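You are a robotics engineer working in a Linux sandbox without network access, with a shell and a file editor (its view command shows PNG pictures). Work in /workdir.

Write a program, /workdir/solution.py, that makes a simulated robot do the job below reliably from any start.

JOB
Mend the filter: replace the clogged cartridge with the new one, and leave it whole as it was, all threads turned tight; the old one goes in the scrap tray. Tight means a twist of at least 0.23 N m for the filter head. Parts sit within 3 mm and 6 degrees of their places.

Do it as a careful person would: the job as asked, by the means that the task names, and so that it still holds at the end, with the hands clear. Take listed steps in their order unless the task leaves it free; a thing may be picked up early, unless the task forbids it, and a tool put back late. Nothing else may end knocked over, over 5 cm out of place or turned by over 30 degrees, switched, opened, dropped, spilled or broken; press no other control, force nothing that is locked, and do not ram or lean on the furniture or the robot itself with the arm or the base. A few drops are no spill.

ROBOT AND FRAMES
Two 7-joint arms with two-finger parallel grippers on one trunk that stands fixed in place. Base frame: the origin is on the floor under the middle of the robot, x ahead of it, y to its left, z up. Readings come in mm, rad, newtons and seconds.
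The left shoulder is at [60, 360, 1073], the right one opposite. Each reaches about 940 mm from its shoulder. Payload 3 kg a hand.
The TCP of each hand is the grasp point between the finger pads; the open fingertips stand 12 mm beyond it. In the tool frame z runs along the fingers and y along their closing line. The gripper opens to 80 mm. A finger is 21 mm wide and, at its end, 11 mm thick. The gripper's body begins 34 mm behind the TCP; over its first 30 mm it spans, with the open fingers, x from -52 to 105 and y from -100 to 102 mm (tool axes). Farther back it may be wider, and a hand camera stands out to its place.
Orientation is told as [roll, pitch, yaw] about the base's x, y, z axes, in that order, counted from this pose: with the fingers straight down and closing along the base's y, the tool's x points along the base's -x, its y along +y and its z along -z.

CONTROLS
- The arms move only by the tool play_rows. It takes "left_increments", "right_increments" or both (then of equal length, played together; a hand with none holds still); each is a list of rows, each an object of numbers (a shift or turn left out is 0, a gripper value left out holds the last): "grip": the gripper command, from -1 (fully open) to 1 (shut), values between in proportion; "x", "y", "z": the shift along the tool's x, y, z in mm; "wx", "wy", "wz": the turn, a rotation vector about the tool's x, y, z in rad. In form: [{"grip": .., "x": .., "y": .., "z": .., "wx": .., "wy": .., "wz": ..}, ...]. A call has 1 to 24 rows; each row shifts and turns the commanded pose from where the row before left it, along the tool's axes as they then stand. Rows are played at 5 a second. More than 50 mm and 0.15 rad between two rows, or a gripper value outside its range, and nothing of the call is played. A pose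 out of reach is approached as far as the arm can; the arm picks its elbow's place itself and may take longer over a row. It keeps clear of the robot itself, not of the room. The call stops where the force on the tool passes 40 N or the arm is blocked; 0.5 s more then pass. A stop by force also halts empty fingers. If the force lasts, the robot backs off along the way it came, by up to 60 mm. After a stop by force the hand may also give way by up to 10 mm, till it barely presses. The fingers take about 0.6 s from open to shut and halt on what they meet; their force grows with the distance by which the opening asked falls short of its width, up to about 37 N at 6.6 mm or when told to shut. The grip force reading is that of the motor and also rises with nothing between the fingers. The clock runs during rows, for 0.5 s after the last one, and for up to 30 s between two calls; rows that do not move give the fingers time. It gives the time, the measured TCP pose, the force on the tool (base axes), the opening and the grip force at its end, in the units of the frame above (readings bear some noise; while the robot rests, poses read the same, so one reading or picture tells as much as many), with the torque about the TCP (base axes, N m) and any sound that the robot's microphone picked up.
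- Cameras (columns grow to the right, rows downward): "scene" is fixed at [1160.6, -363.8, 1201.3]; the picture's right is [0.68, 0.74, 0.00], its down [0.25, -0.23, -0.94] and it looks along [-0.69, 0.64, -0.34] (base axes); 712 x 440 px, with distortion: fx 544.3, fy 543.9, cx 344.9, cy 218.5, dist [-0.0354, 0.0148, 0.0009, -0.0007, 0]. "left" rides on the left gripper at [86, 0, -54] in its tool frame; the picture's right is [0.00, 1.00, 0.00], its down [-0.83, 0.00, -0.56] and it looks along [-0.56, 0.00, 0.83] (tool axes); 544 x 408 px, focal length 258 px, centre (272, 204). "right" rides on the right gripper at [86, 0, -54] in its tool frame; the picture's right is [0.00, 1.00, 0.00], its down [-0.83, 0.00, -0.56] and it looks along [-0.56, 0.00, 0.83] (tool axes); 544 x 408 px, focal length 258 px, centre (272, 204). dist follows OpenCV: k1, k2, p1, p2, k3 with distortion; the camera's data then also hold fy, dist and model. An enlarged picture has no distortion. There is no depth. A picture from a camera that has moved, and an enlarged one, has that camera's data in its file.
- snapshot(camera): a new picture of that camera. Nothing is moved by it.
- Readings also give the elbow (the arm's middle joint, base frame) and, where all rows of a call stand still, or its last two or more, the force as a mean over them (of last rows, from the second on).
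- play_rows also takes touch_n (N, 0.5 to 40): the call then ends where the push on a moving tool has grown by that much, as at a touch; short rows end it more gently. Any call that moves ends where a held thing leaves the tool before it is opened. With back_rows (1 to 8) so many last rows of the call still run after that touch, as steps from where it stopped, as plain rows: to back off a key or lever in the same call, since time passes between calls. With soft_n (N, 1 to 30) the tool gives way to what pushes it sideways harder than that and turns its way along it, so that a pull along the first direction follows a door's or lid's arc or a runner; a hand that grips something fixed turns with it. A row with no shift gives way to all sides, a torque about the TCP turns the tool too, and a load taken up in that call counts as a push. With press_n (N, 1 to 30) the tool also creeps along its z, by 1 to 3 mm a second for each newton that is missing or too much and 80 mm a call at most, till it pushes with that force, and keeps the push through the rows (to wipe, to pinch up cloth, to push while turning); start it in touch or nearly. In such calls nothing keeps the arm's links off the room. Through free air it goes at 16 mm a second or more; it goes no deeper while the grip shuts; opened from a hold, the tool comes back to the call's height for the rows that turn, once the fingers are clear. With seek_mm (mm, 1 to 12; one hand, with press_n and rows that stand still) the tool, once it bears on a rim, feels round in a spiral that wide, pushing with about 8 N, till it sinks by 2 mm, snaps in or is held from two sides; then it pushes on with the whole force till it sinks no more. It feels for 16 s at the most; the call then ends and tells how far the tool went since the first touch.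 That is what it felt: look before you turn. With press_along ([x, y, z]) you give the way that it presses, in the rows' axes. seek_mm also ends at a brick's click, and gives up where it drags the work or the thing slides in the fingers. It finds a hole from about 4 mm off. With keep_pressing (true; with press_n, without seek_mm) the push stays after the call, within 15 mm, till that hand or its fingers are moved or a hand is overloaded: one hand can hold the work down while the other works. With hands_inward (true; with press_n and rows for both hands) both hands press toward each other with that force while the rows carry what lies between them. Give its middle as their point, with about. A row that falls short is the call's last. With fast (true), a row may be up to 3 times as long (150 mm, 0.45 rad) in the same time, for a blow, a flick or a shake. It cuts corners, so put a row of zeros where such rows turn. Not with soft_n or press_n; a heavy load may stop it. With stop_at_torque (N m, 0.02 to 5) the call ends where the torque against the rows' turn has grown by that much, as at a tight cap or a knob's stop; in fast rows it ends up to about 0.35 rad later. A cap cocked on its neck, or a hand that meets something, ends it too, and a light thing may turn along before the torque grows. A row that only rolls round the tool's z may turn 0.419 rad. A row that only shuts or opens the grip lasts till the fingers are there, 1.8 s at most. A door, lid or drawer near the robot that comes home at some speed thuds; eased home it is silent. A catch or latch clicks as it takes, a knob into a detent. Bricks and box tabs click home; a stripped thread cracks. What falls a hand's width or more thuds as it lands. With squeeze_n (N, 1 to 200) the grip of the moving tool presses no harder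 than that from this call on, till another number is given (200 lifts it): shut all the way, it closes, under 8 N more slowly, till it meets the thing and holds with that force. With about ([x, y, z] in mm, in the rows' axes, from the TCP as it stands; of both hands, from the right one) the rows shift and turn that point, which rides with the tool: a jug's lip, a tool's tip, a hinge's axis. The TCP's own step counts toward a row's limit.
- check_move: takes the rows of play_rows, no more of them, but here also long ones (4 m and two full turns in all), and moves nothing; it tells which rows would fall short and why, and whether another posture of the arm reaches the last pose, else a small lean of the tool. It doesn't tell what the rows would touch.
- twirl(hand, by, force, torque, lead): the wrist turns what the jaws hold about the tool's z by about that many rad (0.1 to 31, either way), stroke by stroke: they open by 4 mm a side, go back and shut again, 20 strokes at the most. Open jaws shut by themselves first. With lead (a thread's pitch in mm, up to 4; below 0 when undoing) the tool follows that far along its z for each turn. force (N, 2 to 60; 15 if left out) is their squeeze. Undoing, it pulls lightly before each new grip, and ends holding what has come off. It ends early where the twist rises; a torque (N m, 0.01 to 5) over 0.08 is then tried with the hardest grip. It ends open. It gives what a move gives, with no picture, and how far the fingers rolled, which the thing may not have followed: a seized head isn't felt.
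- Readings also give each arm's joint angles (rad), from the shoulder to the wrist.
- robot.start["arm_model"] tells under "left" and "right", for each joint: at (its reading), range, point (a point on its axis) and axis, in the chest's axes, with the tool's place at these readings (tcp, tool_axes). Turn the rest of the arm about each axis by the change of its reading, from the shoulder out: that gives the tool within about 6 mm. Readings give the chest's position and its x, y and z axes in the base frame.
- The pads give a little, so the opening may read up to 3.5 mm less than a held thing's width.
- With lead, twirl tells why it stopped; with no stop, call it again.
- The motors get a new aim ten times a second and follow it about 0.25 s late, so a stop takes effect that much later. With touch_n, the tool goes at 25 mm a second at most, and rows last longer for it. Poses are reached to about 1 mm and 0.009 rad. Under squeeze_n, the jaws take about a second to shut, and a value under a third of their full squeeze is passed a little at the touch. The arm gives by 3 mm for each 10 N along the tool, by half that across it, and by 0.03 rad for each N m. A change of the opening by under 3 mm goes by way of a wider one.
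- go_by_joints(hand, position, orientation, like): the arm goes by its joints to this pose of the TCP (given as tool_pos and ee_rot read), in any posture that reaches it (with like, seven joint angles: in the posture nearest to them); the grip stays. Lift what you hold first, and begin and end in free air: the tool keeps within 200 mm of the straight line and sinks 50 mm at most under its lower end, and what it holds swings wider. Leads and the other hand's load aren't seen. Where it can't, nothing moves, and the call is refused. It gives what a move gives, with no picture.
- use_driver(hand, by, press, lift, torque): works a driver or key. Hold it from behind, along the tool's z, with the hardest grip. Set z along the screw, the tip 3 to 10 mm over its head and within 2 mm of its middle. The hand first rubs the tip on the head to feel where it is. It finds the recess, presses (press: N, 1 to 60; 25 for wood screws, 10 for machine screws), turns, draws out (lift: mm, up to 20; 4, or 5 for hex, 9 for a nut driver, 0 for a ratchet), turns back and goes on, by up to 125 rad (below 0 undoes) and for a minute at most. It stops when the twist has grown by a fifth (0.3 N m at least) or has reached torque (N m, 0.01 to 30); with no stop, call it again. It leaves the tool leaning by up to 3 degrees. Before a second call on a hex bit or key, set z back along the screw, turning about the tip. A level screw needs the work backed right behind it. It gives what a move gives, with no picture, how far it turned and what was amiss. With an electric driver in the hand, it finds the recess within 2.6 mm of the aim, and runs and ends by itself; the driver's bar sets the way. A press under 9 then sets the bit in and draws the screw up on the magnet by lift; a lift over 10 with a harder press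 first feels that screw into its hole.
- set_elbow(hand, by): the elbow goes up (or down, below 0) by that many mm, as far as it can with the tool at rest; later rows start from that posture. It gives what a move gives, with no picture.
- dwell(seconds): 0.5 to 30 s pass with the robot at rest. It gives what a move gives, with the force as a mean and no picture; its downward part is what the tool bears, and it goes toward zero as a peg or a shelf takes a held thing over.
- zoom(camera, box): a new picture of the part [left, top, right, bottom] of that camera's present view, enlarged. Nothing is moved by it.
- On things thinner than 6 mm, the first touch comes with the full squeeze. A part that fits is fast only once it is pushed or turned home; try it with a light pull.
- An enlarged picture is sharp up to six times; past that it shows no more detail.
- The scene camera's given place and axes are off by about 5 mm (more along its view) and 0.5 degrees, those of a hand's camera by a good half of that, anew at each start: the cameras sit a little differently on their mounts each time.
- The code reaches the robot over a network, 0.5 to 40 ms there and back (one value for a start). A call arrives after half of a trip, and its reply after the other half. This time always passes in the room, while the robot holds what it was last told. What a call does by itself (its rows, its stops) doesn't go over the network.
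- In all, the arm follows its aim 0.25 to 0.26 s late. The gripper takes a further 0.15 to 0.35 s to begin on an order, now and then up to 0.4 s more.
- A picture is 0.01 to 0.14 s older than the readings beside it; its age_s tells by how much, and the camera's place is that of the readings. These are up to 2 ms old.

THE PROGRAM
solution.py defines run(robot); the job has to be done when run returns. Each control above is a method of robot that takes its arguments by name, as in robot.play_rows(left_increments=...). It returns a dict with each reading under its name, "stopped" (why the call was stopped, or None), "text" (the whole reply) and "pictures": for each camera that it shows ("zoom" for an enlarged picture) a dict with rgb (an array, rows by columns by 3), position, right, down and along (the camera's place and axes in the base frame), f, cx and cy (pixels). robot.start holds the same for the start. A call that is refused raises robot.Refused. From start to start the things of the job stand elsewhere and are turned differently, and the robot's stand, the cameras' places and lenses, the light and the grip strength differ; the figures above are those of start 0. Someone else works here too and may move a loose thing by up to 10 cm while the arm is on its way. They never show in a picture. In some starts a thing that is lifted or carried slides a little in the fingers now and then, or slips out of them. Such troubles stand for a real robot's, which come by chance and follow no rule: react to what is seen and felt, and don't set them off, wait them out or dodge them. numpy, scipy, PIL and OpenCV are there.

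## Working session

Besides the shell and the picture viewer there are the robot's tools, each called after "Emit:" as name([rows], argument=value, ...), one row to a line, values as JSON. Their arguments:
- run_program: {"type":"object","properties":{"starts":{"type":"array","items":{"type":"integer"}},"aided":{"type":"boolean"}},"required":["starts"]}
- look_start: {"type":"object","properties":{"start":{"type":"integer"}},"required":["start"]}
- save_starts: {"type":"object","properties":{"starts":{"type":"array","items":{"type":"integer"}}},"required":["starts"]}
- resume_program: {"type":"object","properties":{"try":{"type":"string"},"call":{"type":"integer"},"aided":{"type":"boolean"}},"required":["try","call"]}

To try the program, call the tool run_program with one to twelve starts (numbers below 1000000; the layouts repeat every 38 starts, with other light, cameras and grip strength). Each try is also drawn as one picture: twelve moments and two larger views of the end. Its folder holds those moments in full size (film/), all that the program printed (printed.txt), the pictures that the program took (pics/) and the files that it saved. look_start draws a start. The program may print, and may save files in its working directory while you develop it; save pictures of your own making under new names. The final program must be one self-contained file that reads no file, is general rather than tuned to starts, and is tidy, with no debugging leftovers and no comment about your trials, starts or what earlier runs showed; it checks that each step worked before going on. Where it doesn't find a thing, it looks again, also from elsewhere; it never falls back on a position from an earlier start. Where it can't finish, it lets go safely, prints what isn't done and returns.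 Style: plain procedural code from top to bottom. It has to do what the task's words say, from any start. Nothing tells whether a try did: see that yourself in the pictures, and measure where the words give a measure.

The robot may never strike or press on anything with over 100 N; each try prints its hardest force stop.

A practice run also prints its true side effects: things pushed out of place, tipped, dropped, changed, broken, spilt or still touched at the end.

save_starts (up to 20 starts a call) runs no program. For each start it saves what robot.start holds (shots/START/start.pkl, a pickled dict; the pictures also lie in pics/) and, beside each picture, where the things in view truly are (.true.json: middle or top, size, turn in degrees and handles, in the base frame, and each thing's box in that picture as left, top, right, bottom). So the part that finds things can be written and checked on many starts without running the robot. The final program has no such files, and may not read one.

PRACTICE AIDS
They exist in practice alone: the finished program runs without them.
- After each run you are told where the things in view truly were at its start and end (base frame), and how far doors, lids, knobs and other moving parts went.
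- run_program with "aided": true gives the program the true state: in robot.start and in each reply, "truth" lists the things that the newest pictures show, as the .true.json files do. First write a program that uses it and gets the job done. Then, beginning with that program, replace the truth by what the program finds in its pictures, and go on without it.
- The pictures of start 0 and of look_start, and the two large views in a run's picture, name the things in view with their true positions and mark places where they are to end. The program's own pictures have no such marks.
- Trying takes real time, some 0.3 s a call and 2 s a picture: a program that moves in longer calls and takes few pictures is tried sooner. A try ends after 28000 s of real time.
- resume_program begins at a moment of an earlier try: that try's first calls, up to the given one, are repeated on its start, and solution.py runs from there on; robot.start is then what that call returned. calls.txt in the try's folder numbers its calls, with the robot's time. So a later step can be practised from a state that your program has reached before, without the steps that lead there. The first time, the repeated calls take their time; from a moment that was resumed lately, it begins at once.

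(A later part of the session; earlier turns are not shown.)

View /workdir/v/a.png

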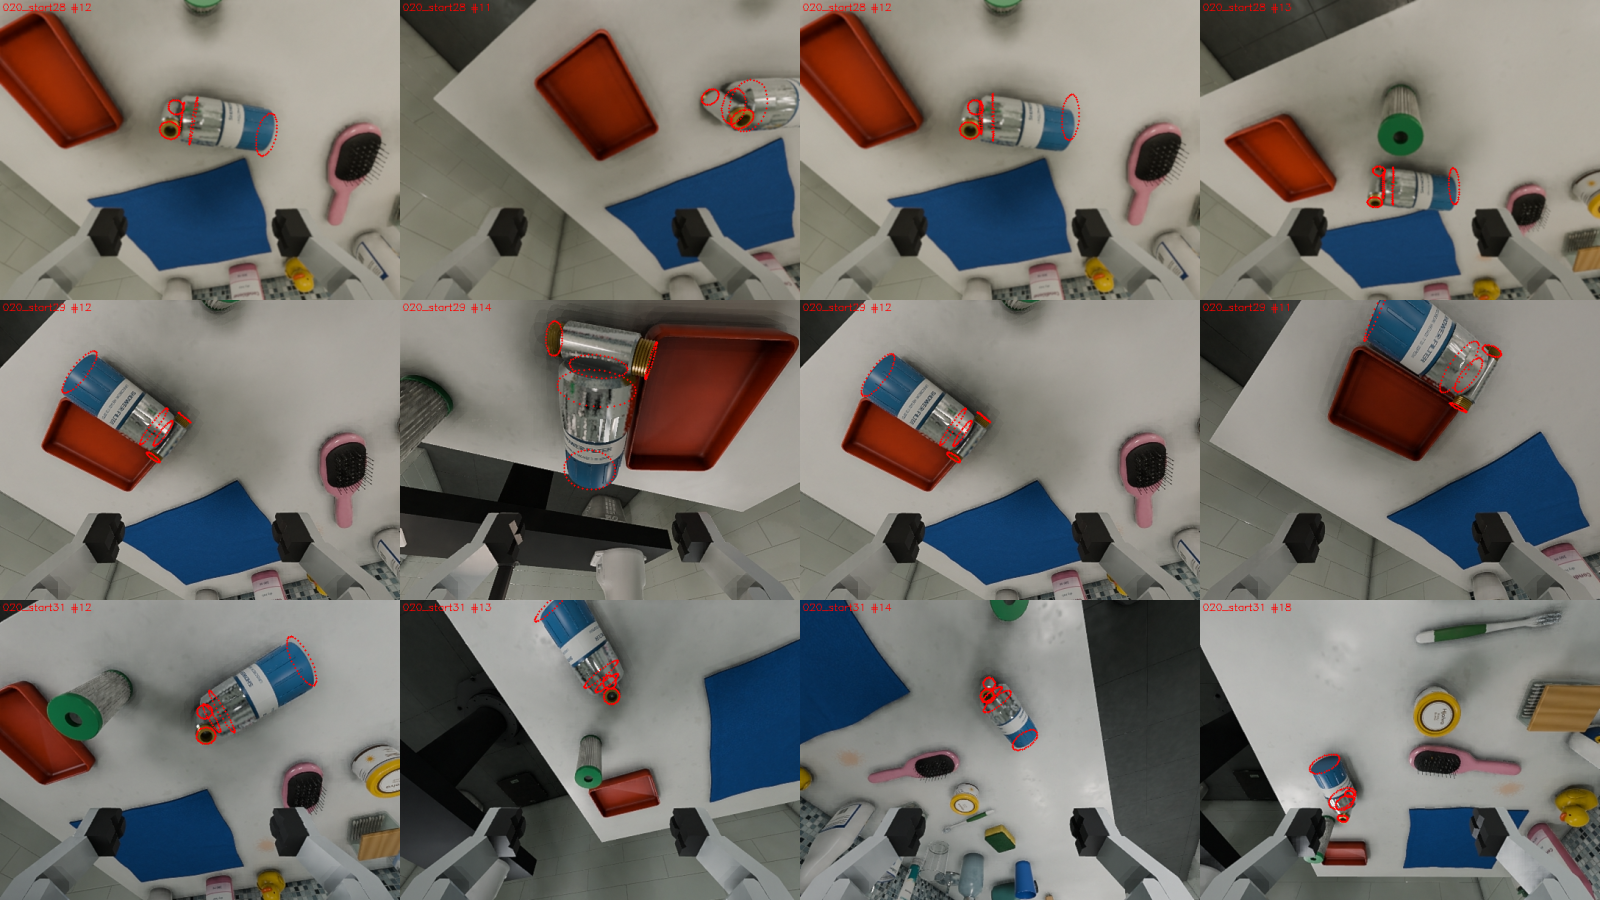

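```bash
cd /workdir && ls && wc -l src/*.py && cat mk.sh && cat src/head.py src/parts.py src/vis.py
```

```text
drop.py
drop_a.py
ds.py
e1.py
e2.py
e3.py
e4.py
e5.py
e6.py
e7.py
e8.py
ed.py
final.py
kin.py
lib.py
lp.py
mk.sh
mont.py
ov.py
pics
runs
sheet.py
shots
show.sh
solution.py
src
start0
t_cal.py
t_coarse.py
t_dim.py
t_fall.py
t_first.py
t_held.py
t_lean.py
t_post.py
tr.py
v
vl.py
x.py
  213 src/a_main.py
   79 src/a_motion.py
  110 src/dev.py
    2 src/edges.py
  218 src/find.py
   79 src/head.py
  137 src/motion.py
   63 src/parts.py
  233 src/plan.py
  128 src/vis.py
  423 src/work.py
 1685 total
#!/bin/bash
cd /workdir
cat src/head.py src/parts.py src/vis.py src/motion.py src/find.py src/plan.py src/work.py > final.py
if [ "$1" = final ]; then cp final.py solution.py; else cat final.py src/dev.py $1 > solution.py; fi
python3 -c "import solution" && wc -l final.py
"""Replace the clogged cartridge of a shower filter.

The filter is carried to the counter's edge, where one hand can hold the bowl from the front while
the other turns the head from above. Lengths are in mm and angles in rad, in the base frame.
"""
from itertools import product

import cv2
import numpy as np
from scipy.ndimage import binary_erosion, map_coordinates, maximum_filter1d
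from scipy.optimize import least_squares
from scipy.spatial.distance import cdist
from scipy.spatial.transform import Rotation


class Trouble(Exception):
    """A step did not go as it should."""


# ---------------------------------------------------------------- geometry

UP = np.array([0.0, 0.0, 1.0])
FINGERS_DOWN = np.diag([-1.0, 1.0, -1.0])


def wrap(angle, period=2 * np.pi):
    return (angle + period / 2) % period - period / 2


def turn(vector):
    return Rotation.from_rotvec(vector).as_matrix()


def at(place, z):
    return np.array([place[0], place[1], z], float)


def level(angle):
    return np.array([np.cos(angle), np.sin(angle), 0.0])


def azimuth(vector):
    return np.arctan2(vector[1], vector[0])


def apart(a, b):
    return np.linalg.norm((a - b)[..., :2], axis=-1)


def tilt(R):
    return np.arccos(np.clip(R[2, 2], -1, 1))


def upright(yaw):
    return turn(yaw * UP)


def lying(yaw, roll=0.0, tipped=np.pi / 2):
    """Axes tipped over toward yaw, with x level but for the roll."""
    return upright(yaw) @ turn([0, tipped, 0]) @ upright(np.pi / 2 + roll)


def attitude(yaw, lean=0.0):
    """The tool pointing down, leaning toward yaw, with its camera on the side away from yaw."""
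    return upright(yaw) @ turn([0, -lean, 0]) @ FINGERS_DOWN


def heading(R):
    return np.arctan2(-R[0, 1], R[1, 1])


def rings(steps, count=40):
    """Points round the z axis for each (z, radius)."""
    return np.array([radius * level(a) + z * UP for z, radius in steps for a in np.arange(count) * 2 * np.pi / count])


def block(x, y, z, step):
    axes = [np.linspace(low, high, int(np.ceil((high - low) / step)) + 1) for low, high in (x, y, z)]
    return np.stack(np.meshgrid(*axes), -1).reshape(-1, 3)


# ---------------------------------------------------------------- the parts

# A part's pose is its middle and its axes: z up when it stands, x along the pipe or the tray.
# The middle of the head, and of the whole filter, is that of the cross pipe.
TITLES = {"filter": "filter", "head": "filter head", "bowl": "bowl", "old": "clogged cartridge",
          "new": "new cartridge", "tray": "scrap tray"}
STANDS = {"filter": 121, "head": 56, "bowl": 39, "old": 50, "new": 50, "tray": 12.5}
BOWL_FLOOR = 5
TRAY_FLOOR = 4
THREAD_PITCH = 3
THREAD_DEPTH = 8
TIGHT = 0.4

# The room that a part takes, as balls (x, y, z, radius).
CARTRIDGE = [(0, 0, z, 21) for z in (-29, 0, 29)]
HEAD = [(0, 0, -27, 29), (-22, 0, 0, 12), (0, 0, 0, 12), (22, 0, 0, 12)]
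TRAY = ([(x, y, 8.5, 4) for x in np.linspace(-67, 67, 12) for y in np.linspace(-47, 47, 9) if abs(x) > 66 or abs(y) > 46]
        + [(x, 0, -48, 40) for x in (-25, 25)])
BALLS = {"filter": HEAD + [(0, 0, -60, 28), (0, 0, -93, 28)], "head": HEAD,
         "bowl": [(0, 0, -11, 28), (0, 0, 11, 28)], "old": CARTRIDGE, "new": CARTRIDGE, "tray": TRAY}

# How the parts look: a hue, a convex shape with a stretch (axis, from, to) that lacks the hue,
# and the middles of the patches of that hue with their radius.
BRASS, OLIVE, GREEN = (36, 51), (47, 66), (125, 165)
LOOKS = {
    "pipe": dict(hue=BRASS, shape=rings([(-34, 10.5), (34, 10.5)])[:, ::-1], bare=(0, -25, 25),
                 patches=[(-29, 0, 0), (29, 0, 0)], radius=9),
    "pipe end": dict(hue=BRASS, shape=rings([(26, 10.5), (34, 10.5)])[:, ::-1], bare=(0, 0, 0),
                     patches=[(32, 0, 0)], radius=11),
    "bowl": dict(hue=(190, 210), shape=rings([(-39, 25), (-35, 27.5), (25, 27.7), (39, 25.7)]), bare=(2, -8, 22),
                 patches=[(0, 0, -25), (0, 0, 30)], radius=27),
    "new": dict(hue=GREEN, shape=rings([(-50, 21), (50, 21)]), bare=(2, -44, 44),
                patches=[(0, 0, -47), (0, 0, 47)], radius=18),
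    "old": dict(hue=(21, 66), shape=rings([(-50, 20.8), (50, 20.8)]), bare=(2, 0, 0),
                patches=[(0, 0, -30), (0, 0, 0), (0, 0, 30)], radius=24),
    "new cap": dict(hue=GREEN, shape=rings([(43, 21), (50, 21)]), bare=(2, 0, 0), patches=[(0, 0, 47)], radius=20),
    "old cap": dict(hue=OLIVE, shape=rings([(44, 20.8), (50, 20.8)]), bare=(2, 0, 0), patches=[(0, 0, 47)], radius=20),
    "tray": dict(hue=(-5, 20), bare=(2, 0, 0), patches=[(-22, 0, 0), (22, 0, 0)], radius=42,
                 shape=np.vstack([rings([(-12, 6), (12.5, 8)]) + [x, y, 0] for x in (-62, 62) for y in (-42, 42)])),
}

# The ways a part may rest: its look, its height over what it stands on, its attitudes, how far the
# height and the tilt may differ from these, and the share of the outline that makes it certain.
HALF_TURN = np.arange(12) * np.pi / 12
ANY_YAW = [upright(yaw) for yaw in HALF_TURN]
ON_ITS_SIDE = [lying(yaw) for yaw in HALF_TURN]
EITHER_WAY = [lying(yaw + flip) for yaw in HALF_TURN for flip in (0, np.pi)]
TOPPLED = [("pipe", 29, [lying(yaw, roll) for yaw in HALF_TURN for roll in (0, -0.55, 0.55)], 2, 0.15, 0.55),
           ("pipe end", 34, [lying(0, np.pi / 2)], 1, 0.02, 0.7)]
RESTS = {
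    "filter": [("pipe", 121, ANY_YAW, 0.1, 0.005, 0.58), *TOPPLED],
    "head": [("pipe", 56, ANY_YAW, 0.1, 0.005, 0.58), ("pipe", 129, ANY_YAW, 2, 0.02, 0.58), *TOPPLED,
             ("pipe", 12, [lying(yaw, 0, 2.32) for yaw in HALF_TURN], 1, 0.02, 0.55)],
    "bowl": [("bowl", 39, [upright(0)], 0.1, 0.002, 0.42), ("bowl", 28, EITHER_WAY, 2, 0.1, 0.55)],
    "old": [("old cap", 50, [upright(0)], 0.1, 0.002, 0.68), ("old", 22, ON_ITS_SIDE, 4, 0.15, 0.65)],
    "new": [("new cap", 50, [upright(0)], 0.1, 0.002, 0.68), ("new", 22, ON_ITS_SIDE, 4, 0.15, 0.55)],
    "tray": [("tray", 12.5, ANY_YAW, 0.1, 0.002, 0.55)],
}

# How a fallen part is taken: where along its axis, with what lean toward its foot, and its width there.
FALLEN = {"filter": (-62, 0.2, 55), "head": (-33, 0.44, 58), "bowl": (20, 0.2, 55)}


# ---------------------------------------------------------------- seeing

def prepare(picture, name):
    """A picture with its colours balanced against the pale counter."""
    rgb = cv2.GaussianBlur(picture["rgb"].astype(np.float32), (0, 0), 0.6)
    focal, centre = picture["f"], np.array([picture["cx"], picture["cy"]])
    if "dist" in picture:
        lens = np.array([[focal, 0, centre[0]], [0, focal, centre[1]], [0, 0, 1]])
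        rgb = cv2.undistort(rgb, lens, np.array(picture["dist"], float))
    darkest = rgb.min(2)
    pale = (darkest >= np.percentile(darkest, 60)) & (rgb.max(2) < 252)
    white = np.median(rgb[pale], 0) if pale.any() else np.float32(255)
    return dict(name=name, hsv=cv2.cvtColor(rgb / white, cv2.COLOR_RGB2HSV), focal=focal, centre=centre - 0.5,
                place=np.array(picture["position"], float),
                axes=np.column_stack([picture[k] for k in ("right", "down", "along")]))


def project(view, points, mount):
    """Pixels of the points, and pixels to the mm there. mount corrects the camera's place and axes."""
    local = ((points - view["place"]) @ view["axes"] - mount[:3]) @ turn(mount[3:])
    scale = view["focal"] / np.maximum(local[..., 2], 1)
    return view["centre"] + local[..., :2] * scale[..., None], scale


def in_frame(view, pixels):
    return ((pixels > 1) & (pixels < np.array(view["hsv"].shape[1::-1]) - 2)).all(-1)


def colour_mask(view, look):
    hue, saturation, value = cv2.split(view["hsv"])
    low, high = LOOKS[look]["hue"]
    mask = ((hue - low) % 360 < high - low) & (saturation > 0.33) & (value > 0.08)
    return mask.astype(np.float32)


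def patchiness(view, sums, points, radius, mount):
    """How much more of the colour lies at each point than around it."""
    pixels, scale = project(view, points, mount)
    limit = np.array(sums.shape[::-1]) - 1

    def box(half):
        half = np.maximum(half * scale, 1)[:, None]
        (x0, y0), (x1, y1) = (np.clip(np.rint(pixels + 0.5 + s * half), 0, limit).astype(int).T for s in (-1, 1))
        return sums[y1, x1] - sums[y0, x1] - sums[y1, x0] + sums[y0, x0], (x1 - x0) * (y1 - y0) + 1.0

    (core, core_area), (near, near_area), (far, far_area) = (box(k * radius) for k in (0.7, 1.1, 1.7))
    return np.maximum(core / core_area - (far - near) / (far_area - near_area + 1), 0) * in_frame(view, pixels)


def guesses(st, views, look, heights, attitudes, middle, span):
    """The likeliest few poses within span of middle, each with its score."""
    radius = LOOKS[look]["radius"]
    grid = block(*[(m - span, m + span) for m in middle[:2]], (0, 0), radius / 2.5)
    sums = [cv2.integral(colour_mask(view, look)) for view in views]
    found = []
    for z in heights:
        for R in attitudes:
            score = sum(np.sqrt(patchiness(view, s, grid + z * UP + R @ patch, radius, st["mount"][view["name"]]))
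                        for view, s in zip(views, sums) for patch in LOOKS[look]["patches"])
            for _ in range(3):
                best = score.argmax()
                found.append((score[best] / len(LOOKS[look]["patches"]), grid[best] + z * UP, R))
                score[apart(grid, grid[best]) < 3 * radius] = 0
    return sorted((guess for guess in found if guess[0] > 0.2), key=lambda guess: -guess[0])[:6]


def trace(view, mask, look, p, R, mount, reach):
    """Points of the shape's outline, each with the nearest edge of the colour across the outline."""
    shape = LOOKS[look]["shape"]
    pixels, _ = project(view, p + shape @ R.T, mount)
    first = cv2.convexHull(pixels.astype(np.float32), returnPoints=False)[:, 0]
    second = np.roll(first, -1)
    sides = pixels[second] - pixels[first]
    ends = np.cumsum(np.r_[0, np.linalg.norm(sides, axis=1)])
    index, share = np.divmod(np.interp((np.arange(160) + 0.5) * ends[-1] / 160, ends, np.arange(len(ends))), 1)
    index = index.astype(int)
    points = shape[first[index]] * (1 - share[:, None]) + shape[second[index]] * share[:, None]
    outward = sides[index][:, ::-1] * [1, -1] / np.diff(ends)[index, None]
    axis, low, high = LOOKS[look]["bare"]
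    coloured = (points[:, axis] <= low) | (points[:, axis] >= high)
    points, outward = points[coloured], outward[coloured]
    pixels, scale = project(view, p + points @ R.T, mount)
    offsets = np.linspace(-1, 1, 33) * np.maximum(reach * scale, 2.0)[:, None]
    probes = pixels[:, None] + offsets[..., None] * outward[:, None]
    inside = map_coordinates(mask, [probes[..., 1], probes[..., 0]], order=1, mode="nearest") - 0.5
    falls = (inside[:, :-1] > 0) & (inside[:, 1:] <= 0)
    rows, nearest = np.arange(len(points)), np.where(falls, abs(offsets[:, :-1]), np.inf).argmin(1)
    seen = falls[rows, nearest] & in_frame(view, pixels)
    before, after = inside[rows, nearest], inside[rows, nearest + 1]
    part = (before / np.maximum(before - after, 1e-6))[:, None]
    edges = probes[rows, nearest] * (1 - part) + probes[rows, nearest + 1] * part
    return points[seen], outward[seen], edges[seen], seen.mean() if len(seen) else 0.0


def fit(st, views, look, p, R, slack, calibrate=False):
    """Lay the shape's outline on the pictures. slack says how far the pose may be off (mm and rad).

    Returns the pose and the share of the outline that was found. With calibrate, the views are all
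    from one camera, whose mount is corrected along with the pose.
    """
    masks = [cv2.GaussianBlur(colour_mask(view, look), (0, 0), 0.8) for view in views]
    slack = np.r_[slack, [2.5, 2.5, 5, 0.006, 0.006, 0.006] if calibrate else []]
    x = np.zeros(len(slack))

    def unpack(x):
        change = x * slack
        mounts = [change[6:] if calibrate else st["mount"][view["name"]] for view in views]
        return p + change[:3], turn(change[3:6]) @ R, mounts

    def misfit(x, traces, reach):
        q, Q, mounts = unpack(x)
        terms = [x]
        for view, mount, (points, outward, edges, _) in zip(views, mounts, traces):
            pixels, scale = project(view, q + points @ Q.T, mount)
            error = ((pixels - edges) * outward).sum(1) / np.maximum(scale, 1)
            terms.append(np.arctan(error * 3 / reach) * reach / 3)
        return np.concatenate(terms)

    for reach in np.geomspace(6 + LOOKS[look]["radius"] / 2, 1.2, 7):
        q, Q, mounts = unpack(x)
        traces = [trace(view, mask, look, q, Q, mount, reach) for view, mask, mount in zip(views, masks, mounts)]
        x = least_squares(misfit, x, args=(traces, reach), max_nfev=6).x
    q, Q, mounts = unpack(x)
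    if calibrate:
        st["mount"][views[0]["name"]] = mounts[0]
    return q, Q, np.mean([t[3] for t in traces])
```

```bash
cd /workdir && cat src/motion.py src/find.py
```

```text
# ---------------------------------------------------------------- moving

SIDE = {"left": 1, "right": -1}
OTHER = {"left": "right", "right": "left"}
REACH = 706
WRIST_RANGE = 2.5
TRAVEL_HEIGHT = 195
STILL = [{}] * 2

# Postures, as joint angles of either arm: at rest, holding from the front and turning from above.
ELBOW_UP = [0, -0.7, 0, 2.55, 0, 1.3, 0]
ELBOW_IN = [1.5, 0.2, -0.45, 2.72, -2.03, 1.23, -3.31]
ELBOW_OUT = [-0.15, 0.5, 0.85, 1.9, -0.45, 1.05, -0.5]


def pose(st, hand):
    angles = Rotation.from_euler("xyz", st["now"][hand + "_ee_rot"])
    return np.array(st["now"][hand + "_tool_pos"], float), angles.as_matrix() @ FINGERS_DOWN


def shoulder(st, hand):
    start = st["robot"].start
    return np.add(start["arm_model"][hand]["point"][0], start["chest position"])


def easy_yaw(st, hand, p):
    """The yaw at p that leaves the last joint in the middle of its range."""
    return azimuth(p - shoulder(st, hand)) - 0.78 * SIDE[hand]


def wrist_turn(st, hand, p, R):
    return wrap(heading(R) - easy_yaw(st, hand, p))


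def stretch(st, hand, p, R):
    """How far the arm must reach from its shoulder to its wrist."""
    line = p - 207 * R[:, 2] - shoulder(st, hand)
    along = line @ R[:, 2]
    return np.hypot(along, np.linalg.norm(line - along * R[:, 2]) - 88)


def path(st, hand, start, corners, R, step, angle=0.14):
    """Poses from start by the corners, turning to R the way that the wrist allows."""
    corners = np.array([start[0], *corners])
    lengths = np.cumsum(np.r_[0, np.linalg.norm(np.diff(corners, axis=0), axis=1) + 1e-6])
    swing = (wrap(easy_yaw(st, hand, corners[-1]) - easy_yaw(st, hand, corners[0]))
             + wrist_turn(st, hand, corners[-1], R) - wrist_turn(st, hand, *start))
    rest = Rotation.from_matrix(start[1].T @ upright(-swing) @ R).as_rotvec()
    count = int(max(lengths[-1] / step, (abs(swing) + np.linalg.norm(rest)) / angle)) + 1
    return [(np.array([np.interp(share * lengths[-1], lengths, axis) for axis in corners.T]),
             upright(share * swing) @ start[1] @ turn(share * rest)) for share in np.linspace(0, 1, count + 1)]


def rows_along(poses):
    steps = [(*R.T @ (q - p), *Rotation.from_matrix(R.T @ Q).as_rotvec()) for (p, R), (q, Q) in zip(poses, poses[1:])]
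    return [dict(zip(("x", "y", "z", "wx", "wy", "wz"), map(float, step))) for step in steps]


def in_hand(st):
    """The poses of the parts that are held."""
    p, R = pose(st, st["out"])
    return {name: (p + R @ q, R @ Q) for name, (q, Q) in st["held"].items()}


def play(st, hand, rows, **options):
    """Play the rows. True if the touch or the twist that the options ask for ended them."""
    for first in range(0, len(rows), 24):
        st["now"] = st["robot"].play_rows(**{hand + "_increments": rows[first:first + 24]}, **options)
        if st["held"]:
            st["things"].update(in_hand(st))
            if st["now"][st["out"] + "_opening"] < st["width"] - 8:
                st["held"] = {}
                raise Trouble("a part slipped out of the fingers")
        if st["now"]["stopped"] and not options:
            raise Trouble(st["now"]["stopped"])
        if st["now"]["stopped"]:
            return True
    return False


def move(st, hand, p, R, step=40, **options):
    return play(st, hand, rows_along(path(st, hand, pose(st, hand), [p], R, step)) + STILL, **options)


def settle(st, hand, p, R, step=15):
    """Move until the tool is right at the pose."""
    for _ in range(4):
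        move(st, hand, p, R, step)
        if np.linalg.norm(pose(st, hand)[0] - p) < 0.7:
            return
    if np.linalg.norm(pose(st, hand)[0] - p) > 3:
        raise Trouble("the hand doesn't get where it should be")


def rise(st, hand, by, step=15):
    p, R = pose(st, hand)
    move(st, hand, p + by * UP, R, step)


def jaws(st, hand, opening):
    play(st, hand, [{"grip": float(np.clip(1 - opening / 40, -1, 1))}])


def fly(st, hand, p, R):
    """Take the empty hand to this pose, high over everything."""
    here, axes = pose(st, hand)
    high = st["counter"] + TRAVEL_HEIGHT
    if here[2] < high - 15:
        move(st, hand, at(here, high), axes)
    move(st, hand, at(p, max(high, p[2])), R)
    if p[2] < high - 1 and move(st, hand, p, R, 5, touch_n=8):
        raise Trouble("the hand met something on its way down")


def swing_to(st, hand, p, R, posture):
    """Take the empty hand to this pose by the joints, in the posture nearest to the one given."""
    angles = Rotation.from_matrix(R @ FINGERS_DOWN).as_euler("xyz")
    st["now"] = st["robot"].go_by_joints(hand=hand, position=list(map(float, p)), orientation=angles.tolist(), like=posture)


def park(st):
    """Bring both hands clear of the counter."""
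    if st["out"]:
        fly(st, st["out"], np.array([400, 360 * SIDE[st["out"]], st["counter"] + 340]), attitude(0))
        st["out"] = None
    if st["holder"]:
        swing_to(st, st["holder"], [400, 360 * SIDE[st["holder"]], st["counter"] + 340], attitude(0), ELBOW_UP)
        st["holder"] = None


def use(st, hand):
    """Leave the counter to this hand alone."""
    if st["holder"] or st["out"] != hand:
        park(st)
    st["out"] = hand


# ---------------------------------------------------------------- finding things

def picture(st, camera):
    return prepare(st["robot"].snapshot(camera=camera)["pictures"][camera], camera)


def look_from(st, hand, p, height, swing):
    """A picture from above p, or from as near there as the arm reaches."""
    p, R = at(p, st["counter"] + height), attitude(easy_yaw(st, hand, p) + swing * SIDE[hand])
    while stretch(st, hand, p, R) > REACH - 8:
        p -= 5 * level(azimuth(p - shoulder(st, hand)))
    use(st, hand)
    fly(st, hand, p, R)
    return picture(st, hand)


def sample(st, view, image, points):
    """The image's values where the view shows these points; not a number outside it."""
    pixels, _ = project(view, points, st["mount"][view["name"]])
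    return map_coordinates(image, pixels.T[::-1], order=1, cval=np.nan)


def nearest_hand(st, p, hands):
    return min(hands, key=lambda hand: apart(p, shoulder(st, hand)))


def floor_under(st, name, p):
    """The height of what a part at p stands on."""
    things = st["things"]
    if name in ("old", "new") and "bowl" in things and apart(p, things["bowl"][0]) < 15:
        return st["counter"] + BOWL_FLOOR
    in_tray = name != "tray" and (abs((p - things["tray"][0]) @ things["tray"][1])[:2] < [60, 40]).all()
    return st["counter"] + TRAY_FLOOR * in_tray


def body_side(st, views, name, p, R, tipped):
    """The axes of a fallen part with this pipe: its body lies where the counter's plain top isn't seen."""
    body = rings([(z, radius) for z in range(-22, -STANDS[name], -6) for radius in (9, 18, 26)], 16)
    marks = [np.minimum(np.hypot(*np.gradient(view["hsv"][..., 2])) * 25, 1) + colour_mask(view, "bowl") * (name == "filter")
             for view in views]
    options = [R @ turn([angle, 0, 0]) for angle in np.arange(0, 2 * np.pi, 0.03)]
    return max(options, key=lambda Q: -10 * abs(tilt(Q) - tipped) + sum(
        np.nan_to_num(sample(st, view, mark, p + body @ Q.T)).mean() for view, mark in zip(views, marks)))


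def sighting(st, views, name, span):
    """The part's pose where it was last seen, or else within span of there; None if it isn't seen.

    That a part rests in another way than it did is believed only from two views.
    """
    last_p, last_R = st["things"][name]
    found = [(0, None, None, None)]

    def consider(rest, p, R, trust):
        look, height, attitudes, slack, lean, certain = rest
        p, R, share = fit(st, views, look, at(p, floor_under(st, name, p) + height), R, [10, 10, slack, lean, lean, 0.2])
        if trust or st["bare"] is None or apart(st["bare"], p).min() < 70:
            found.append((share + trust - certain, p, R, tilt(attitudes[0])))

    same = min(RESTS[name], key=lambda rest: abs(st["counter"] + rest[1] - last_p[2])
               + 50 * abs(tilt(rest[2][0]) - tilt(last_R)) + 30 * abs(abs(rest[2][0][2, 0]) - abs(last_R[2, 0])))
    consider(same, last_p, upright(azimuth(last_R[:, 0])) if tilt(same[2][0]) < 0.1 else last_R, 0.15)
    if span and found[-1][0] < 0.15:
        for rest in RESTS[name] if len(views) > 1 else [same]:
            for _, p, R in guesses(st, views, rest[0], [st["counter"] + rest[1]], rest[2], last_p, span):
                consider(rest, p, R, 0)
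    _, p, R, tipped = max(found, key=lambda entry: entry[0])
    if p is None:
        return None
    if name in ("filter", "head") and tipped > 1:
        return p, body_side(st, views, name, p, R, tipped)
    spin = azimuth((R.T @ last_R)[:, 0])
    return p, R @ upright(spin if name in ("bowl", "old", "new") else np.pi * round(spin / np.pi))


def locate(st, views, name, span=130):
    """Bring the part's pose up to date from these views. True if it was found."""
    found = sighting(st, views, name, span)
    if found:
        st["things"][name] = found
    return bool(found)


def in_sight(st):
    """The parts that are neither held nor hidden under the head."""
    hidden = ["bowl", *contents(st, "bowl")] if capped(st) else []
    return [name for name in st["things"] if name not in hidden and name not in st["held"]]


def notice_moves(st, views, names):
    """Check that these parts are still where they were, and follow any that has been moved."""
    for name in names:
        if not any(sighting(st, [view], name, 0) for view in views):
            for view in views:
                found = sighting(st, [view], name, 130)
                if found and apart(found[0], st["things"][name][0]) > 15:
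                    st["things"][name] = found
                    break


def find(st, name):
    """Look at the part from above; if it isn't there, look from other sides and all along the counter."""
    last = st["things"][name][0]
    places = [(last, 215, 160), (last, 290, 300)] + [(np.array([st["edge"] + 70, y, 0]), 330, 600) for y in (0, -300, 300)]
    for number, (place, height, span) in enumerate(places):
        hand, views = nearest_hand(st, place, st["calibrated"]), []
        for swing in (0.78, -0.8) if number % 2 == 0 else (-1.6, 2.0):
            views.append(look_from(st, hand, place, height, swing))
            if locate(st, views, name, span * (len(views) - 1)):
                return views
    raise Trouble(f"the {TITLES[name]} is nowhere to be seen")


def first_sight(st):
    """Roughly where the counter's top and the three things are."""
    views = [prepare(shot, camera) for camera, shot in st["robot"].start["pictures"].items()]
    for y in (250, 50, -150, None):
        middle, span = np.array([750, 0, 0]), 500
        trays = guesses(st, views, "tray", np.arange(600, 1000, 15), ANY_YAW[::3], middle, span)
        counter = trays[0][1][2] - STANDS["tray"] if trays else 0
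        bowls = guesses(st, views, "bowl", counter + np.arange(9, 70, 10), [upright(0)], middle, span)
        news = guesses(st, views, "new", counter + np.arange(20, 81, 10), [upright(0)], middle, span)
        if trays and bowls and news:
            st["counter"] = np.median([counter, bowls[0][1][2] - STANDS["bowl"], news[0][1][2] - STANDS["new"]])
            for name, found in (("tray", trays), ("filter", bowls), ("new", news)):
                st["things"][name] = at(found[0][1], st["counter"] + STANDS[name]), found[0][2]
            return
        if y is not None:
            hand = "left" if y > 100 else "right"
            move(st, hand, np.array([480, y + 150 * SIDE[hand], 1200]), attitude(0))
            views += [picture(st, hand), picture(st, "scene")]
    raise Trouble("the filter, the new cartridge and the scrap tray can't all be seen")


def feel_counter(st, hand):
    """Touch the top of the filter's pipe with shut fingers, to learn the counter's height."""
    p = st["things"]["filter"][0] + 24 * UP
    yaw = azimuth(p - shoulder(st, hand))
    lean = next((lean for lean in np.arange(0, 0.8, 0.1) if stretch(st, hand, p, attitude(yaw, lean)) < REACH), 0.8)
    fly(st, hand, p + 50 * UP, attitude(yaw, lean))
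    jaws(st, hand, 0)
    touched = move(st, hand, p - 20 * UP, attitude(yaw, lean), 2, touch_n=4)
    top = pose(st, hand)[0][2] - 12 - 5 * lean
    rise(st, hand, 50)
    jaws(st, hand, 80)
    if not touched:
        raise Trouble("the filter isn't felt where it was seen")
    st["counter"] = top - 12 - STANDS["filter"]


def calibrate(st, hand):
    """Look at the filter's pipe from three sides, to learn how this hand's camera sits."""
    for _ in range(5):
        st["mount"][hand] = np.zeros(6)
        middle = st["things"]["filter"][0]
        views = [look_from(st, hand, middle, TRAVEL_HEIGHT, swing) for swing in (2.1, 0, -2.1)]
        found = guesses(st, views, "pipe", middle[2] + np.arange(-30, 31, 6), ANY_YAW, middle, 140)
        if not found:
            break
        p, R, share = fit(st, views, "pipe", *found[0][1:], [10, 10, 10, 0.005, 0.005, 0.2], calibrate=True)
        yaw = azimuth(st["things"]["filter"][1][:, 0])
        st["things"]["filter"] = p, upright(yaw + wrap(azimuth(R[:, 0]) - yaw, np.pi))
        if share < 0.58 or apart(p, middle) > 40:
            continue
        if not st["calibrated"]:
            st["counter"] = p[2] - STANDS["filter"]
            feel_counter(st, hand)
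        p, R, share = fit(st, views, "pipe", at(p, st["counter"] + STANDS["filter"]), st["things"]["filter"][1],
                          [10, 10, 0.2, 0.005, 0.005, 0.2], calibrate=True)
        if share > 0.58:
            st["things"]["filter"] = p, R
            st["calibrated"].append(hand)
            return views
    raise Trouble("the filter's head can't be made out")


def front_edge(st, view, p):
    """Where the pale counter begins, seen from above it near p."""
    xs = np.arange(p[0] - 330, p[0] + 40)
    points = np.array([(x, p[1] + y, st["counter"]) for y in range(-120, 121, 15) for x in xs])
    value = sample(st, view, view["hsv"][..., 2], points).reshape(-1, len(xs))
    sharp, broad = (np.median(np.nan_to_num(np.roll(value, -k, 1) - np.roll(value, k, 1))[:, 12:-12], 0) for k in (2, 12))
    if (sharp + broad).max() < 0.3:
        raise Trouble("the counter's edge can't be made out")
    return xs[12:-12][(sharp + broad).argmax()]


def bare_places(st, views):
    """Places on the counter with nothing round them but parts of the job."""
    xs, ys = st["edge"] + np.arange(10, 450, 10), np.arange(-600, 601, 10)
    cells = np.array([(x, y, st["counter"]) for x in xs for y in ys])
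    colours = [[sample(st, view, view["hsv"][..., k], cells) for k in (1, 2)] for view in views]
    bare = np.any([(saturation < 0.2) & (value > 0.55) for saturation, value in colours], 0)
    parts = obstacles(st, [])[1:]
    bare |= (cdist(cells[:, :2], parts[:, :2]) - parts[:, 3]).min(1) < 25
    return cells[binary_erosion(bare.reshape(len(xs), -1), np.ones((7, 7)), border_value=1).ravel()]


def survey(st):
    """Learn the counter and where everything stands on it."""
    if not st["calibrated"]:
        first_sight(st)
        for hand in SIDE:
            st["out"] = hand
            park(st)
        st["views"] = calibrate(st, nearest_hand(st, st["things"]["filter"][0], SIDE))
    hand, place = st["calibrated"][0], st["things"]["filter"][0] - [25, 0, 0]
    for _ in range(2):
        st["views"].append(look_from(st, hand, place, 280, -0.8))
        st["edge"] = front_edge(st, st["views"][-1], place)
        place = np.array([st["edge"] + 50, np.clip(place[1], -80, 80), 0])
    st["views"] += find(st, "new") + find(st, "tray")
    park(st)
    scene = picture(st, "scene")
    fit(st, [scene], "tray", *st["things"]["tray"], np.full(6, 1e-3), calibrate=True)
    st["bare"] = bare_places(st, st["views"] + [scene])
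```

```bash
cd /workdir && cat src/plan.py
```

```text
# ---------------------------------------------------------------- planning

def hand_balls(opening):
    """The gripper, its camera and the wrist as points in the tool's frame."""
    half = opening / 2
    boxes = [((-10.5, 10.5), (half, half + 11), (-7, 12)), ((-10.5, 10.5), (half, half + 26), (-34, -12)),
             ((-25, 25), (0, 102), (-60, -34)), ((-32, 32), (0, 102), (-85, -60)), ((-52, -30), (0, 16), (-80, -46)),
             ((73, 110), (0, 13), (-80, -46)), ((30, 80), (0, 0), (-95, -66)), ((-50, 50), (0, 95), (-130, -105)),
             ((-55, 55), (0, 50), (-260, -160))]
    points = np.vstack([block(*box, 26) for box in boxes])
    return np.pad(np.vstack([points, points * [1, -1, 1]]), ((0, 0), (0, 1)))


HAND = {opening: hand_balls(opening) for opening in (40, 62, 80)}
HOLD = attitude(0, np.pi / 2 - 0.14)
EVERY_YAW = np.arange(16) * np.pi / 8
LEANS = (0, 0.25, 0.5, 0.79, -0.25, -0.5, -0.79)


def placed(balls, p, R):
    balls = np.asarray(balls, float)
    return np.c_[p + balls[:, :3] @ R.T, balls[:, 3]]


def obstacles(st, skip):
    """The counter, as one huge ball, and all parts but these."""
    counter = [[st["edge"] + 1e6, 0, st["counter"] - 1e6, 1e6]]
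    return np.vstack([counter] + [placed(BALLS[name], *st["things"][name]) for name in st["things"] if name not in skip])


def gaps(moving, fixed):
    """How far each moving ball is beside each fixed one, and how far above it."""
    radii = moving[:, 3:] + fixed[:, 3]
    return cdist(moving[:, :2], fixed[:, :2]) - radii, moving[:, 2:3] - fixed[:, 2] - radii


def room(moving, fixed):
    return np.maximum(*gaps(moving, fixed)).min()


def standing(st, name):
    return tilt(st["things"][name][1]) < 0.35


def contents(st, name):
    """The cartridges that stand in this part."""
    things = st["things"]
    return [other for other in ("old", "new") if name == "bowl" and name in things and other in things
            and standing(st, other) and apart(things[other][0], things["bowl"][0]) < 12]


def capped(st):
    """Whether the head sits on the bowl, not screwed tight."""
    return "head" in st["things"] and "head" not in st["held"] and st["things"]["head"][0][2] > st["counter"] + 110


def binned(st):
    (p, R), cartridge = st["things"]["tray"], placed(CARTRIDGE, *st["things"]["old"])
    return (abs((cartridge[:, :3] - p) @ R) < [52, 32, 80]).all()


def strain(st, hand, p, R, opening, fixed):
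    """What speaks against this pose of the tool; infinite where it can't be taken."""
    wrist, lean = wrist_turn(st, hand, p, R), np.pi - tilt(R)
    outward = R[:, 2] @ level(azimuth(p - shoulder(st, hand)))
    if (abs(wrist) > (WRIST_RANGE if lean < 0.95 else 1.2) or lean > 1.5 or abs(R[2, 1]) > 0.3
            or outward > min(0.75, apart(p, shoulder(st, hand)) / 1000)):
        return np.inf
    far = max(stretch(st, hand, p + z * UP, R) for z in (0, 70))
    gap = room(placed(HAND[opening], p, R), fixed) if far < REACH else 0
    if gap < 3:
        return np.inf
    return (3 * max(0, 16 - gap) + 25 * lean - 10 * outward + 0.3 * max(0, far - 675)
            + 2 * abs(wrist - 0.78 * SIDE[hand]) + 15 * max(0, abs(wrist) - 2))


def ways_to_take(name, R):
    """The ways to take a part with these axes, in its own frame.

    Each is a cost, the tool's place and axes, the opening to come with and the width then held.
    """
    if name in FALLEN and tilt(R) > 0.35:
        z, lean, width = FALLEN[name]
        return [(0, z * UP + R.T @ (4 * UP), R.T @ attitude(azimuth(-R[:, 2]), lean), 80, width)]
    if name in ("filter", "head"):
        yaws = azimuth(R[:, 0]) + np.arange(4) * np.pi / 2
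        ways = [(0, 2.3, yaw, 40, 24) for yaw in yaws[::2]] + [(25, 2, yaw, 80, 68) for yaw in yaws[1::2]]
    elif name == "bowl":
        ways = [(0, 36, yaw, 80, 53) for yaw in EVERY_YAW]
    else:
        yaws = EVERY_YAW if tilt(R) < 0.35 else azimuth(R[:, 2]) + np.array([0, np.pi])
        ways = [(0, 39, yaw, 62, 41.5) for yaw in yaws]
    return [(cost, z * UP, R.T @ attitude(yaw, lean), opening, width)
            for cost, z, yaw, opening, width in ways for lean in (LEANS[:1] if name == "bowl" else LEANS)]


def best_goal(st, hand, tool, part, opening, goals, fixed):
    """The cheapest goal for a part that the tool holds so: its cost and the tool's pose there."""
    options = []
    for cost, p, R in goals:
        spin = R @ part[1].T
        q, Q = p + spin @ (tool[0] - part[0]), spin @ tool[1]
        cost += strain(st, hand, q, Q, opening, fixed) + 0.02 * apart(q, tool[0]) + 3 * (3 - np.trace(spin)) ** 0.5
        options.append((cost, q, Q))
    return min(options, key=lambda option: option[0], default=(np.inf, None, None))


def reachable(st, hand, poses):
    """Ask the arm whether it can come down to each of these poses in turn."""
    course, high = [pose(st, hand)], st["counter"] + 150
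    for p, R in poses:
        course += path(st, hand, course[-1], [at(p, max(high, p[2]))], R, 1000, 1.0)[1:] + [(p, R)]
    return "every row is in reach" in st["robot"].check_move(**{hand + "_increments": rows_along(course)})["text"]


def choose_way(st, name, goals, base):
    """The hand and the way to take the part that suit both where it is and one of the goals; or None."""
    p, R = st["things"][name]
    load = [name, *contents(st, name)]
    ends = [R] if name in FALLEN or standing(st, name) else [R, R @ turn([np.pi, 0, 0])]
    here = obstacles(st, load + (["bowl"] if name in contents(st, "bowl") else []))
    there = obstacles(st, load + base)
    options = []
    for hand, R in product(st["calibrated"], ends):
        for cost, q, Q, opening, width in ways_to_take(name, R):
            tool = p + R @ q, R @ Q
            cost += strain(st, hand, *tool, opening, here) + 5 * (hand != st["out"])
            if cost < np.inf:
                more, *end = best_goal(st, hand, tool, (p, R), opening, goals, there)
                options.append((cost + more, hand, R, (q, Q, opening, width), [tool, end]))
    for cost, hand, R, way, poses in sorted(options, key=lambda option: option[0])[:8]:
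        if cost < np.inf:
            use(st, hand)
            if reachable(st, hand, poses):
                st["things"][name] = p, R
                return way
    return None


def route(st, p, R):
    """Poses that carry the held part low over the counter, round or over the rest, to above this pose."""
    hand, start = st["out"], pose(st, st["out"])
    moving = np.vstack([HAND[st["opening"]]] + [placed(BALLS[name], *st["held"][name]) for name in st["held"]])
    fixed = obstacles(st, st["held"])
    detours = st["bare"][(st["bare"][:, 0] > st["edge"] + 45) & (st["bare"][:, 0] < st["edge"] + 260)][::17]
    detours = detours[apart(detours, start[0]) + apart(detours, p) < apart(start[0], p) + 220]
    options = []
    for corners in [[p]] + [[at(detour, p[2]), p] for detour in detours]:
        poses = path(st, hand, (at(start[0], p[2]), start[1]), corners, R, 14)
        places = np.array([q for q, _ in poses])
        unknown = cdist(places[:, :2], st["bare"][:, :2]).min(1) > 25
        heights = []
        for (q, Q), doubt in zip(poses, unknown):
            beside, above = gaps(placed(moving, q, Q), fixed)
            above[:, 0] -= 2 + 50 * doubt
            heights.append(q[2] + (15 - above[beside < 14]).max())
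        heights = maximum_filter1d(heights, 3)
        poses = [(at(q, z), Q) for (q, Q), z in zip(poses, heights)]
        cost = np.sum(10 + (heights - heights.min()) + np.maximum(0, st["edge"] + 60 - places[:, 0]))
        options.append((cost + sum(5 * max(0, stretch(st, hand, *tool) - REACH) for tool in poses), poses))
    return min(options, key=lambda option: option[0])[1]


def turners(st, p):
    """The hands that can turn the head at p while the other holds the bowl, each with a cost."""
    if not 39 < p[0] - st["edge"] < 55:
        return []
    fixed = obstacles(st, ["filter", "head", "bowl", *contents(st, "bowl")])[1:]
    gap = min(room(placed(HAND[80], at(p, st["counter"] + 44), HOLD), fixed),
              room(placed(BALLS["filter"], at(p, st["counter"] + STANDS["filter"]), upright(0)), fixed))
    far = {hand: stretch(st, hand, at(p, st["counter"] + 180), attitude(0)) for hand in SIDE}
    return sorted((3 * max(0, 30 - gap) + 2 * max(0, max(far.values()) - 680) + 0.15 * abs(p[1] - 40 * SIDE[hand]), hand)
                  for hand in SIDE if gap > 4 and far[hand] < REACH + 4 and -205 < p[1] * SIDE[hand] < 105)


# Goals for a part are lists of a cost, a place and axes.

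def at_the_edge(st, name):
    places = [np.array([st["edge"] + 47, y, st["counter"] + STANDS[name]]) for y in range(-190, 191, 10)]
    places = [(turners(st, p)[0][0] + 0.1 * apart(p, st["things"][name][0]), p) for p in places
              if turners(st, p) and apart(st["bare"], p).min() < 10]
    yaw = azimuth(st["things"][name][1][:, 0])
    return [(cost, p, upright(yaw + more)) for cost, p in sorted(places, key=lambda place: place[0])[:8]
            for more in EVERY_YAW[::2]]


def out_of_the_way(st, name):
    """Bare places near the part, clear of the other things and of the ways that the cartridges go."""
    things, load = st["things"], [name, *contents(st, name)]
    spots = st["bare"][(st["bare"][:, 0] > st["edge"] + 55) & (st["bare"][:, 0] < st["edge"] + 240)]
    fixed = obstacles(st, load)[1:]
    gap = (cdist(spots[:, :2], fixed[:, :2]) - fixed[:, 3]).min(1)
    cost = 0.1 * apart(spots, things[name][0]) + np.maximum(0, 85 - gap) + 0.3 * np.maximum(0, st["edge"] + 90 - spots[:, 0])
    cost += 0.5 * np.maximum(0, [stretch(st, st["out"] or "left", spot + 90 * UP, attitude(0)) - 670 for spot in spots])
    if name == "head":
        ways = np.vstack([np.linspace(things["bowl"][0], things[end][0], 30) for end in ("tray", "new")])
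        cost += 0.4 * np.maximum(0, 70 - cdist(spots[:, :2], ways[:, :2]).min(1))
    cost[gap < 40] = np.inf
    yaw = azimuth(things["bowl" if name == "head" else name][1][:, 0])
    # A head that lies on its pipe is first laid on its side.
    height, axes = (29, lying) if tilt(things[name][1]) > 2 else (STANDS[name], upright)
    goals = []
    for _ in range(5):
        best = cost.argmin()
        goals += [(cost[best] + 4 * abs(wrap(more)) * (name == "head"), spots[best] + height * UP, axes(yaw + more))
                  for more in EVERY_YAW]
        cost[apart(spots, spots[best]) < 50] = np.inf
    return goals


def in_the_tray(st, name):
    p, R = st["things"]["tray"]
    return [(abs(x) / 3, at(p + x * R[:, 0], st["counter"] + TRAY_FLOOR + STANDS[name]), upright(yaw))
            for x in (0, -30, 30) for yaw in EVERY_YAW]


def in_the_bowl(st, name):
    return [(0, at(st["things"]["bowl"][0], st["counter"] + BOWL_FLOOR + STANDS[name]), upright(yaw)) for yaw in EVERY_YAW]


def on_the_bowl(st, name):
    p, R = st["things"]["bowl"]
    return [(0, at(p, st["counter"] + STANDS["filter"] + THREAD_DEPTH), upright(azimuth(R[:, 0]) - 0.03))]


def back_home(st, name):
    """Where the filter stood, or the nearest place to that with room for it."""
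    p, R = st["home"]
    fixed = obstacles(st, [name])[1:]
    places = [p] + sorted(st["bare"][st["bare"][:, 0] > st["edge"] + 40], key=lambda place: apart(place, p))
    return [(0, next(at(q, p[2]) for q in places if room(placed(BALLS[name], at(q, p[2]), R), fixed) > 2), R)]
```

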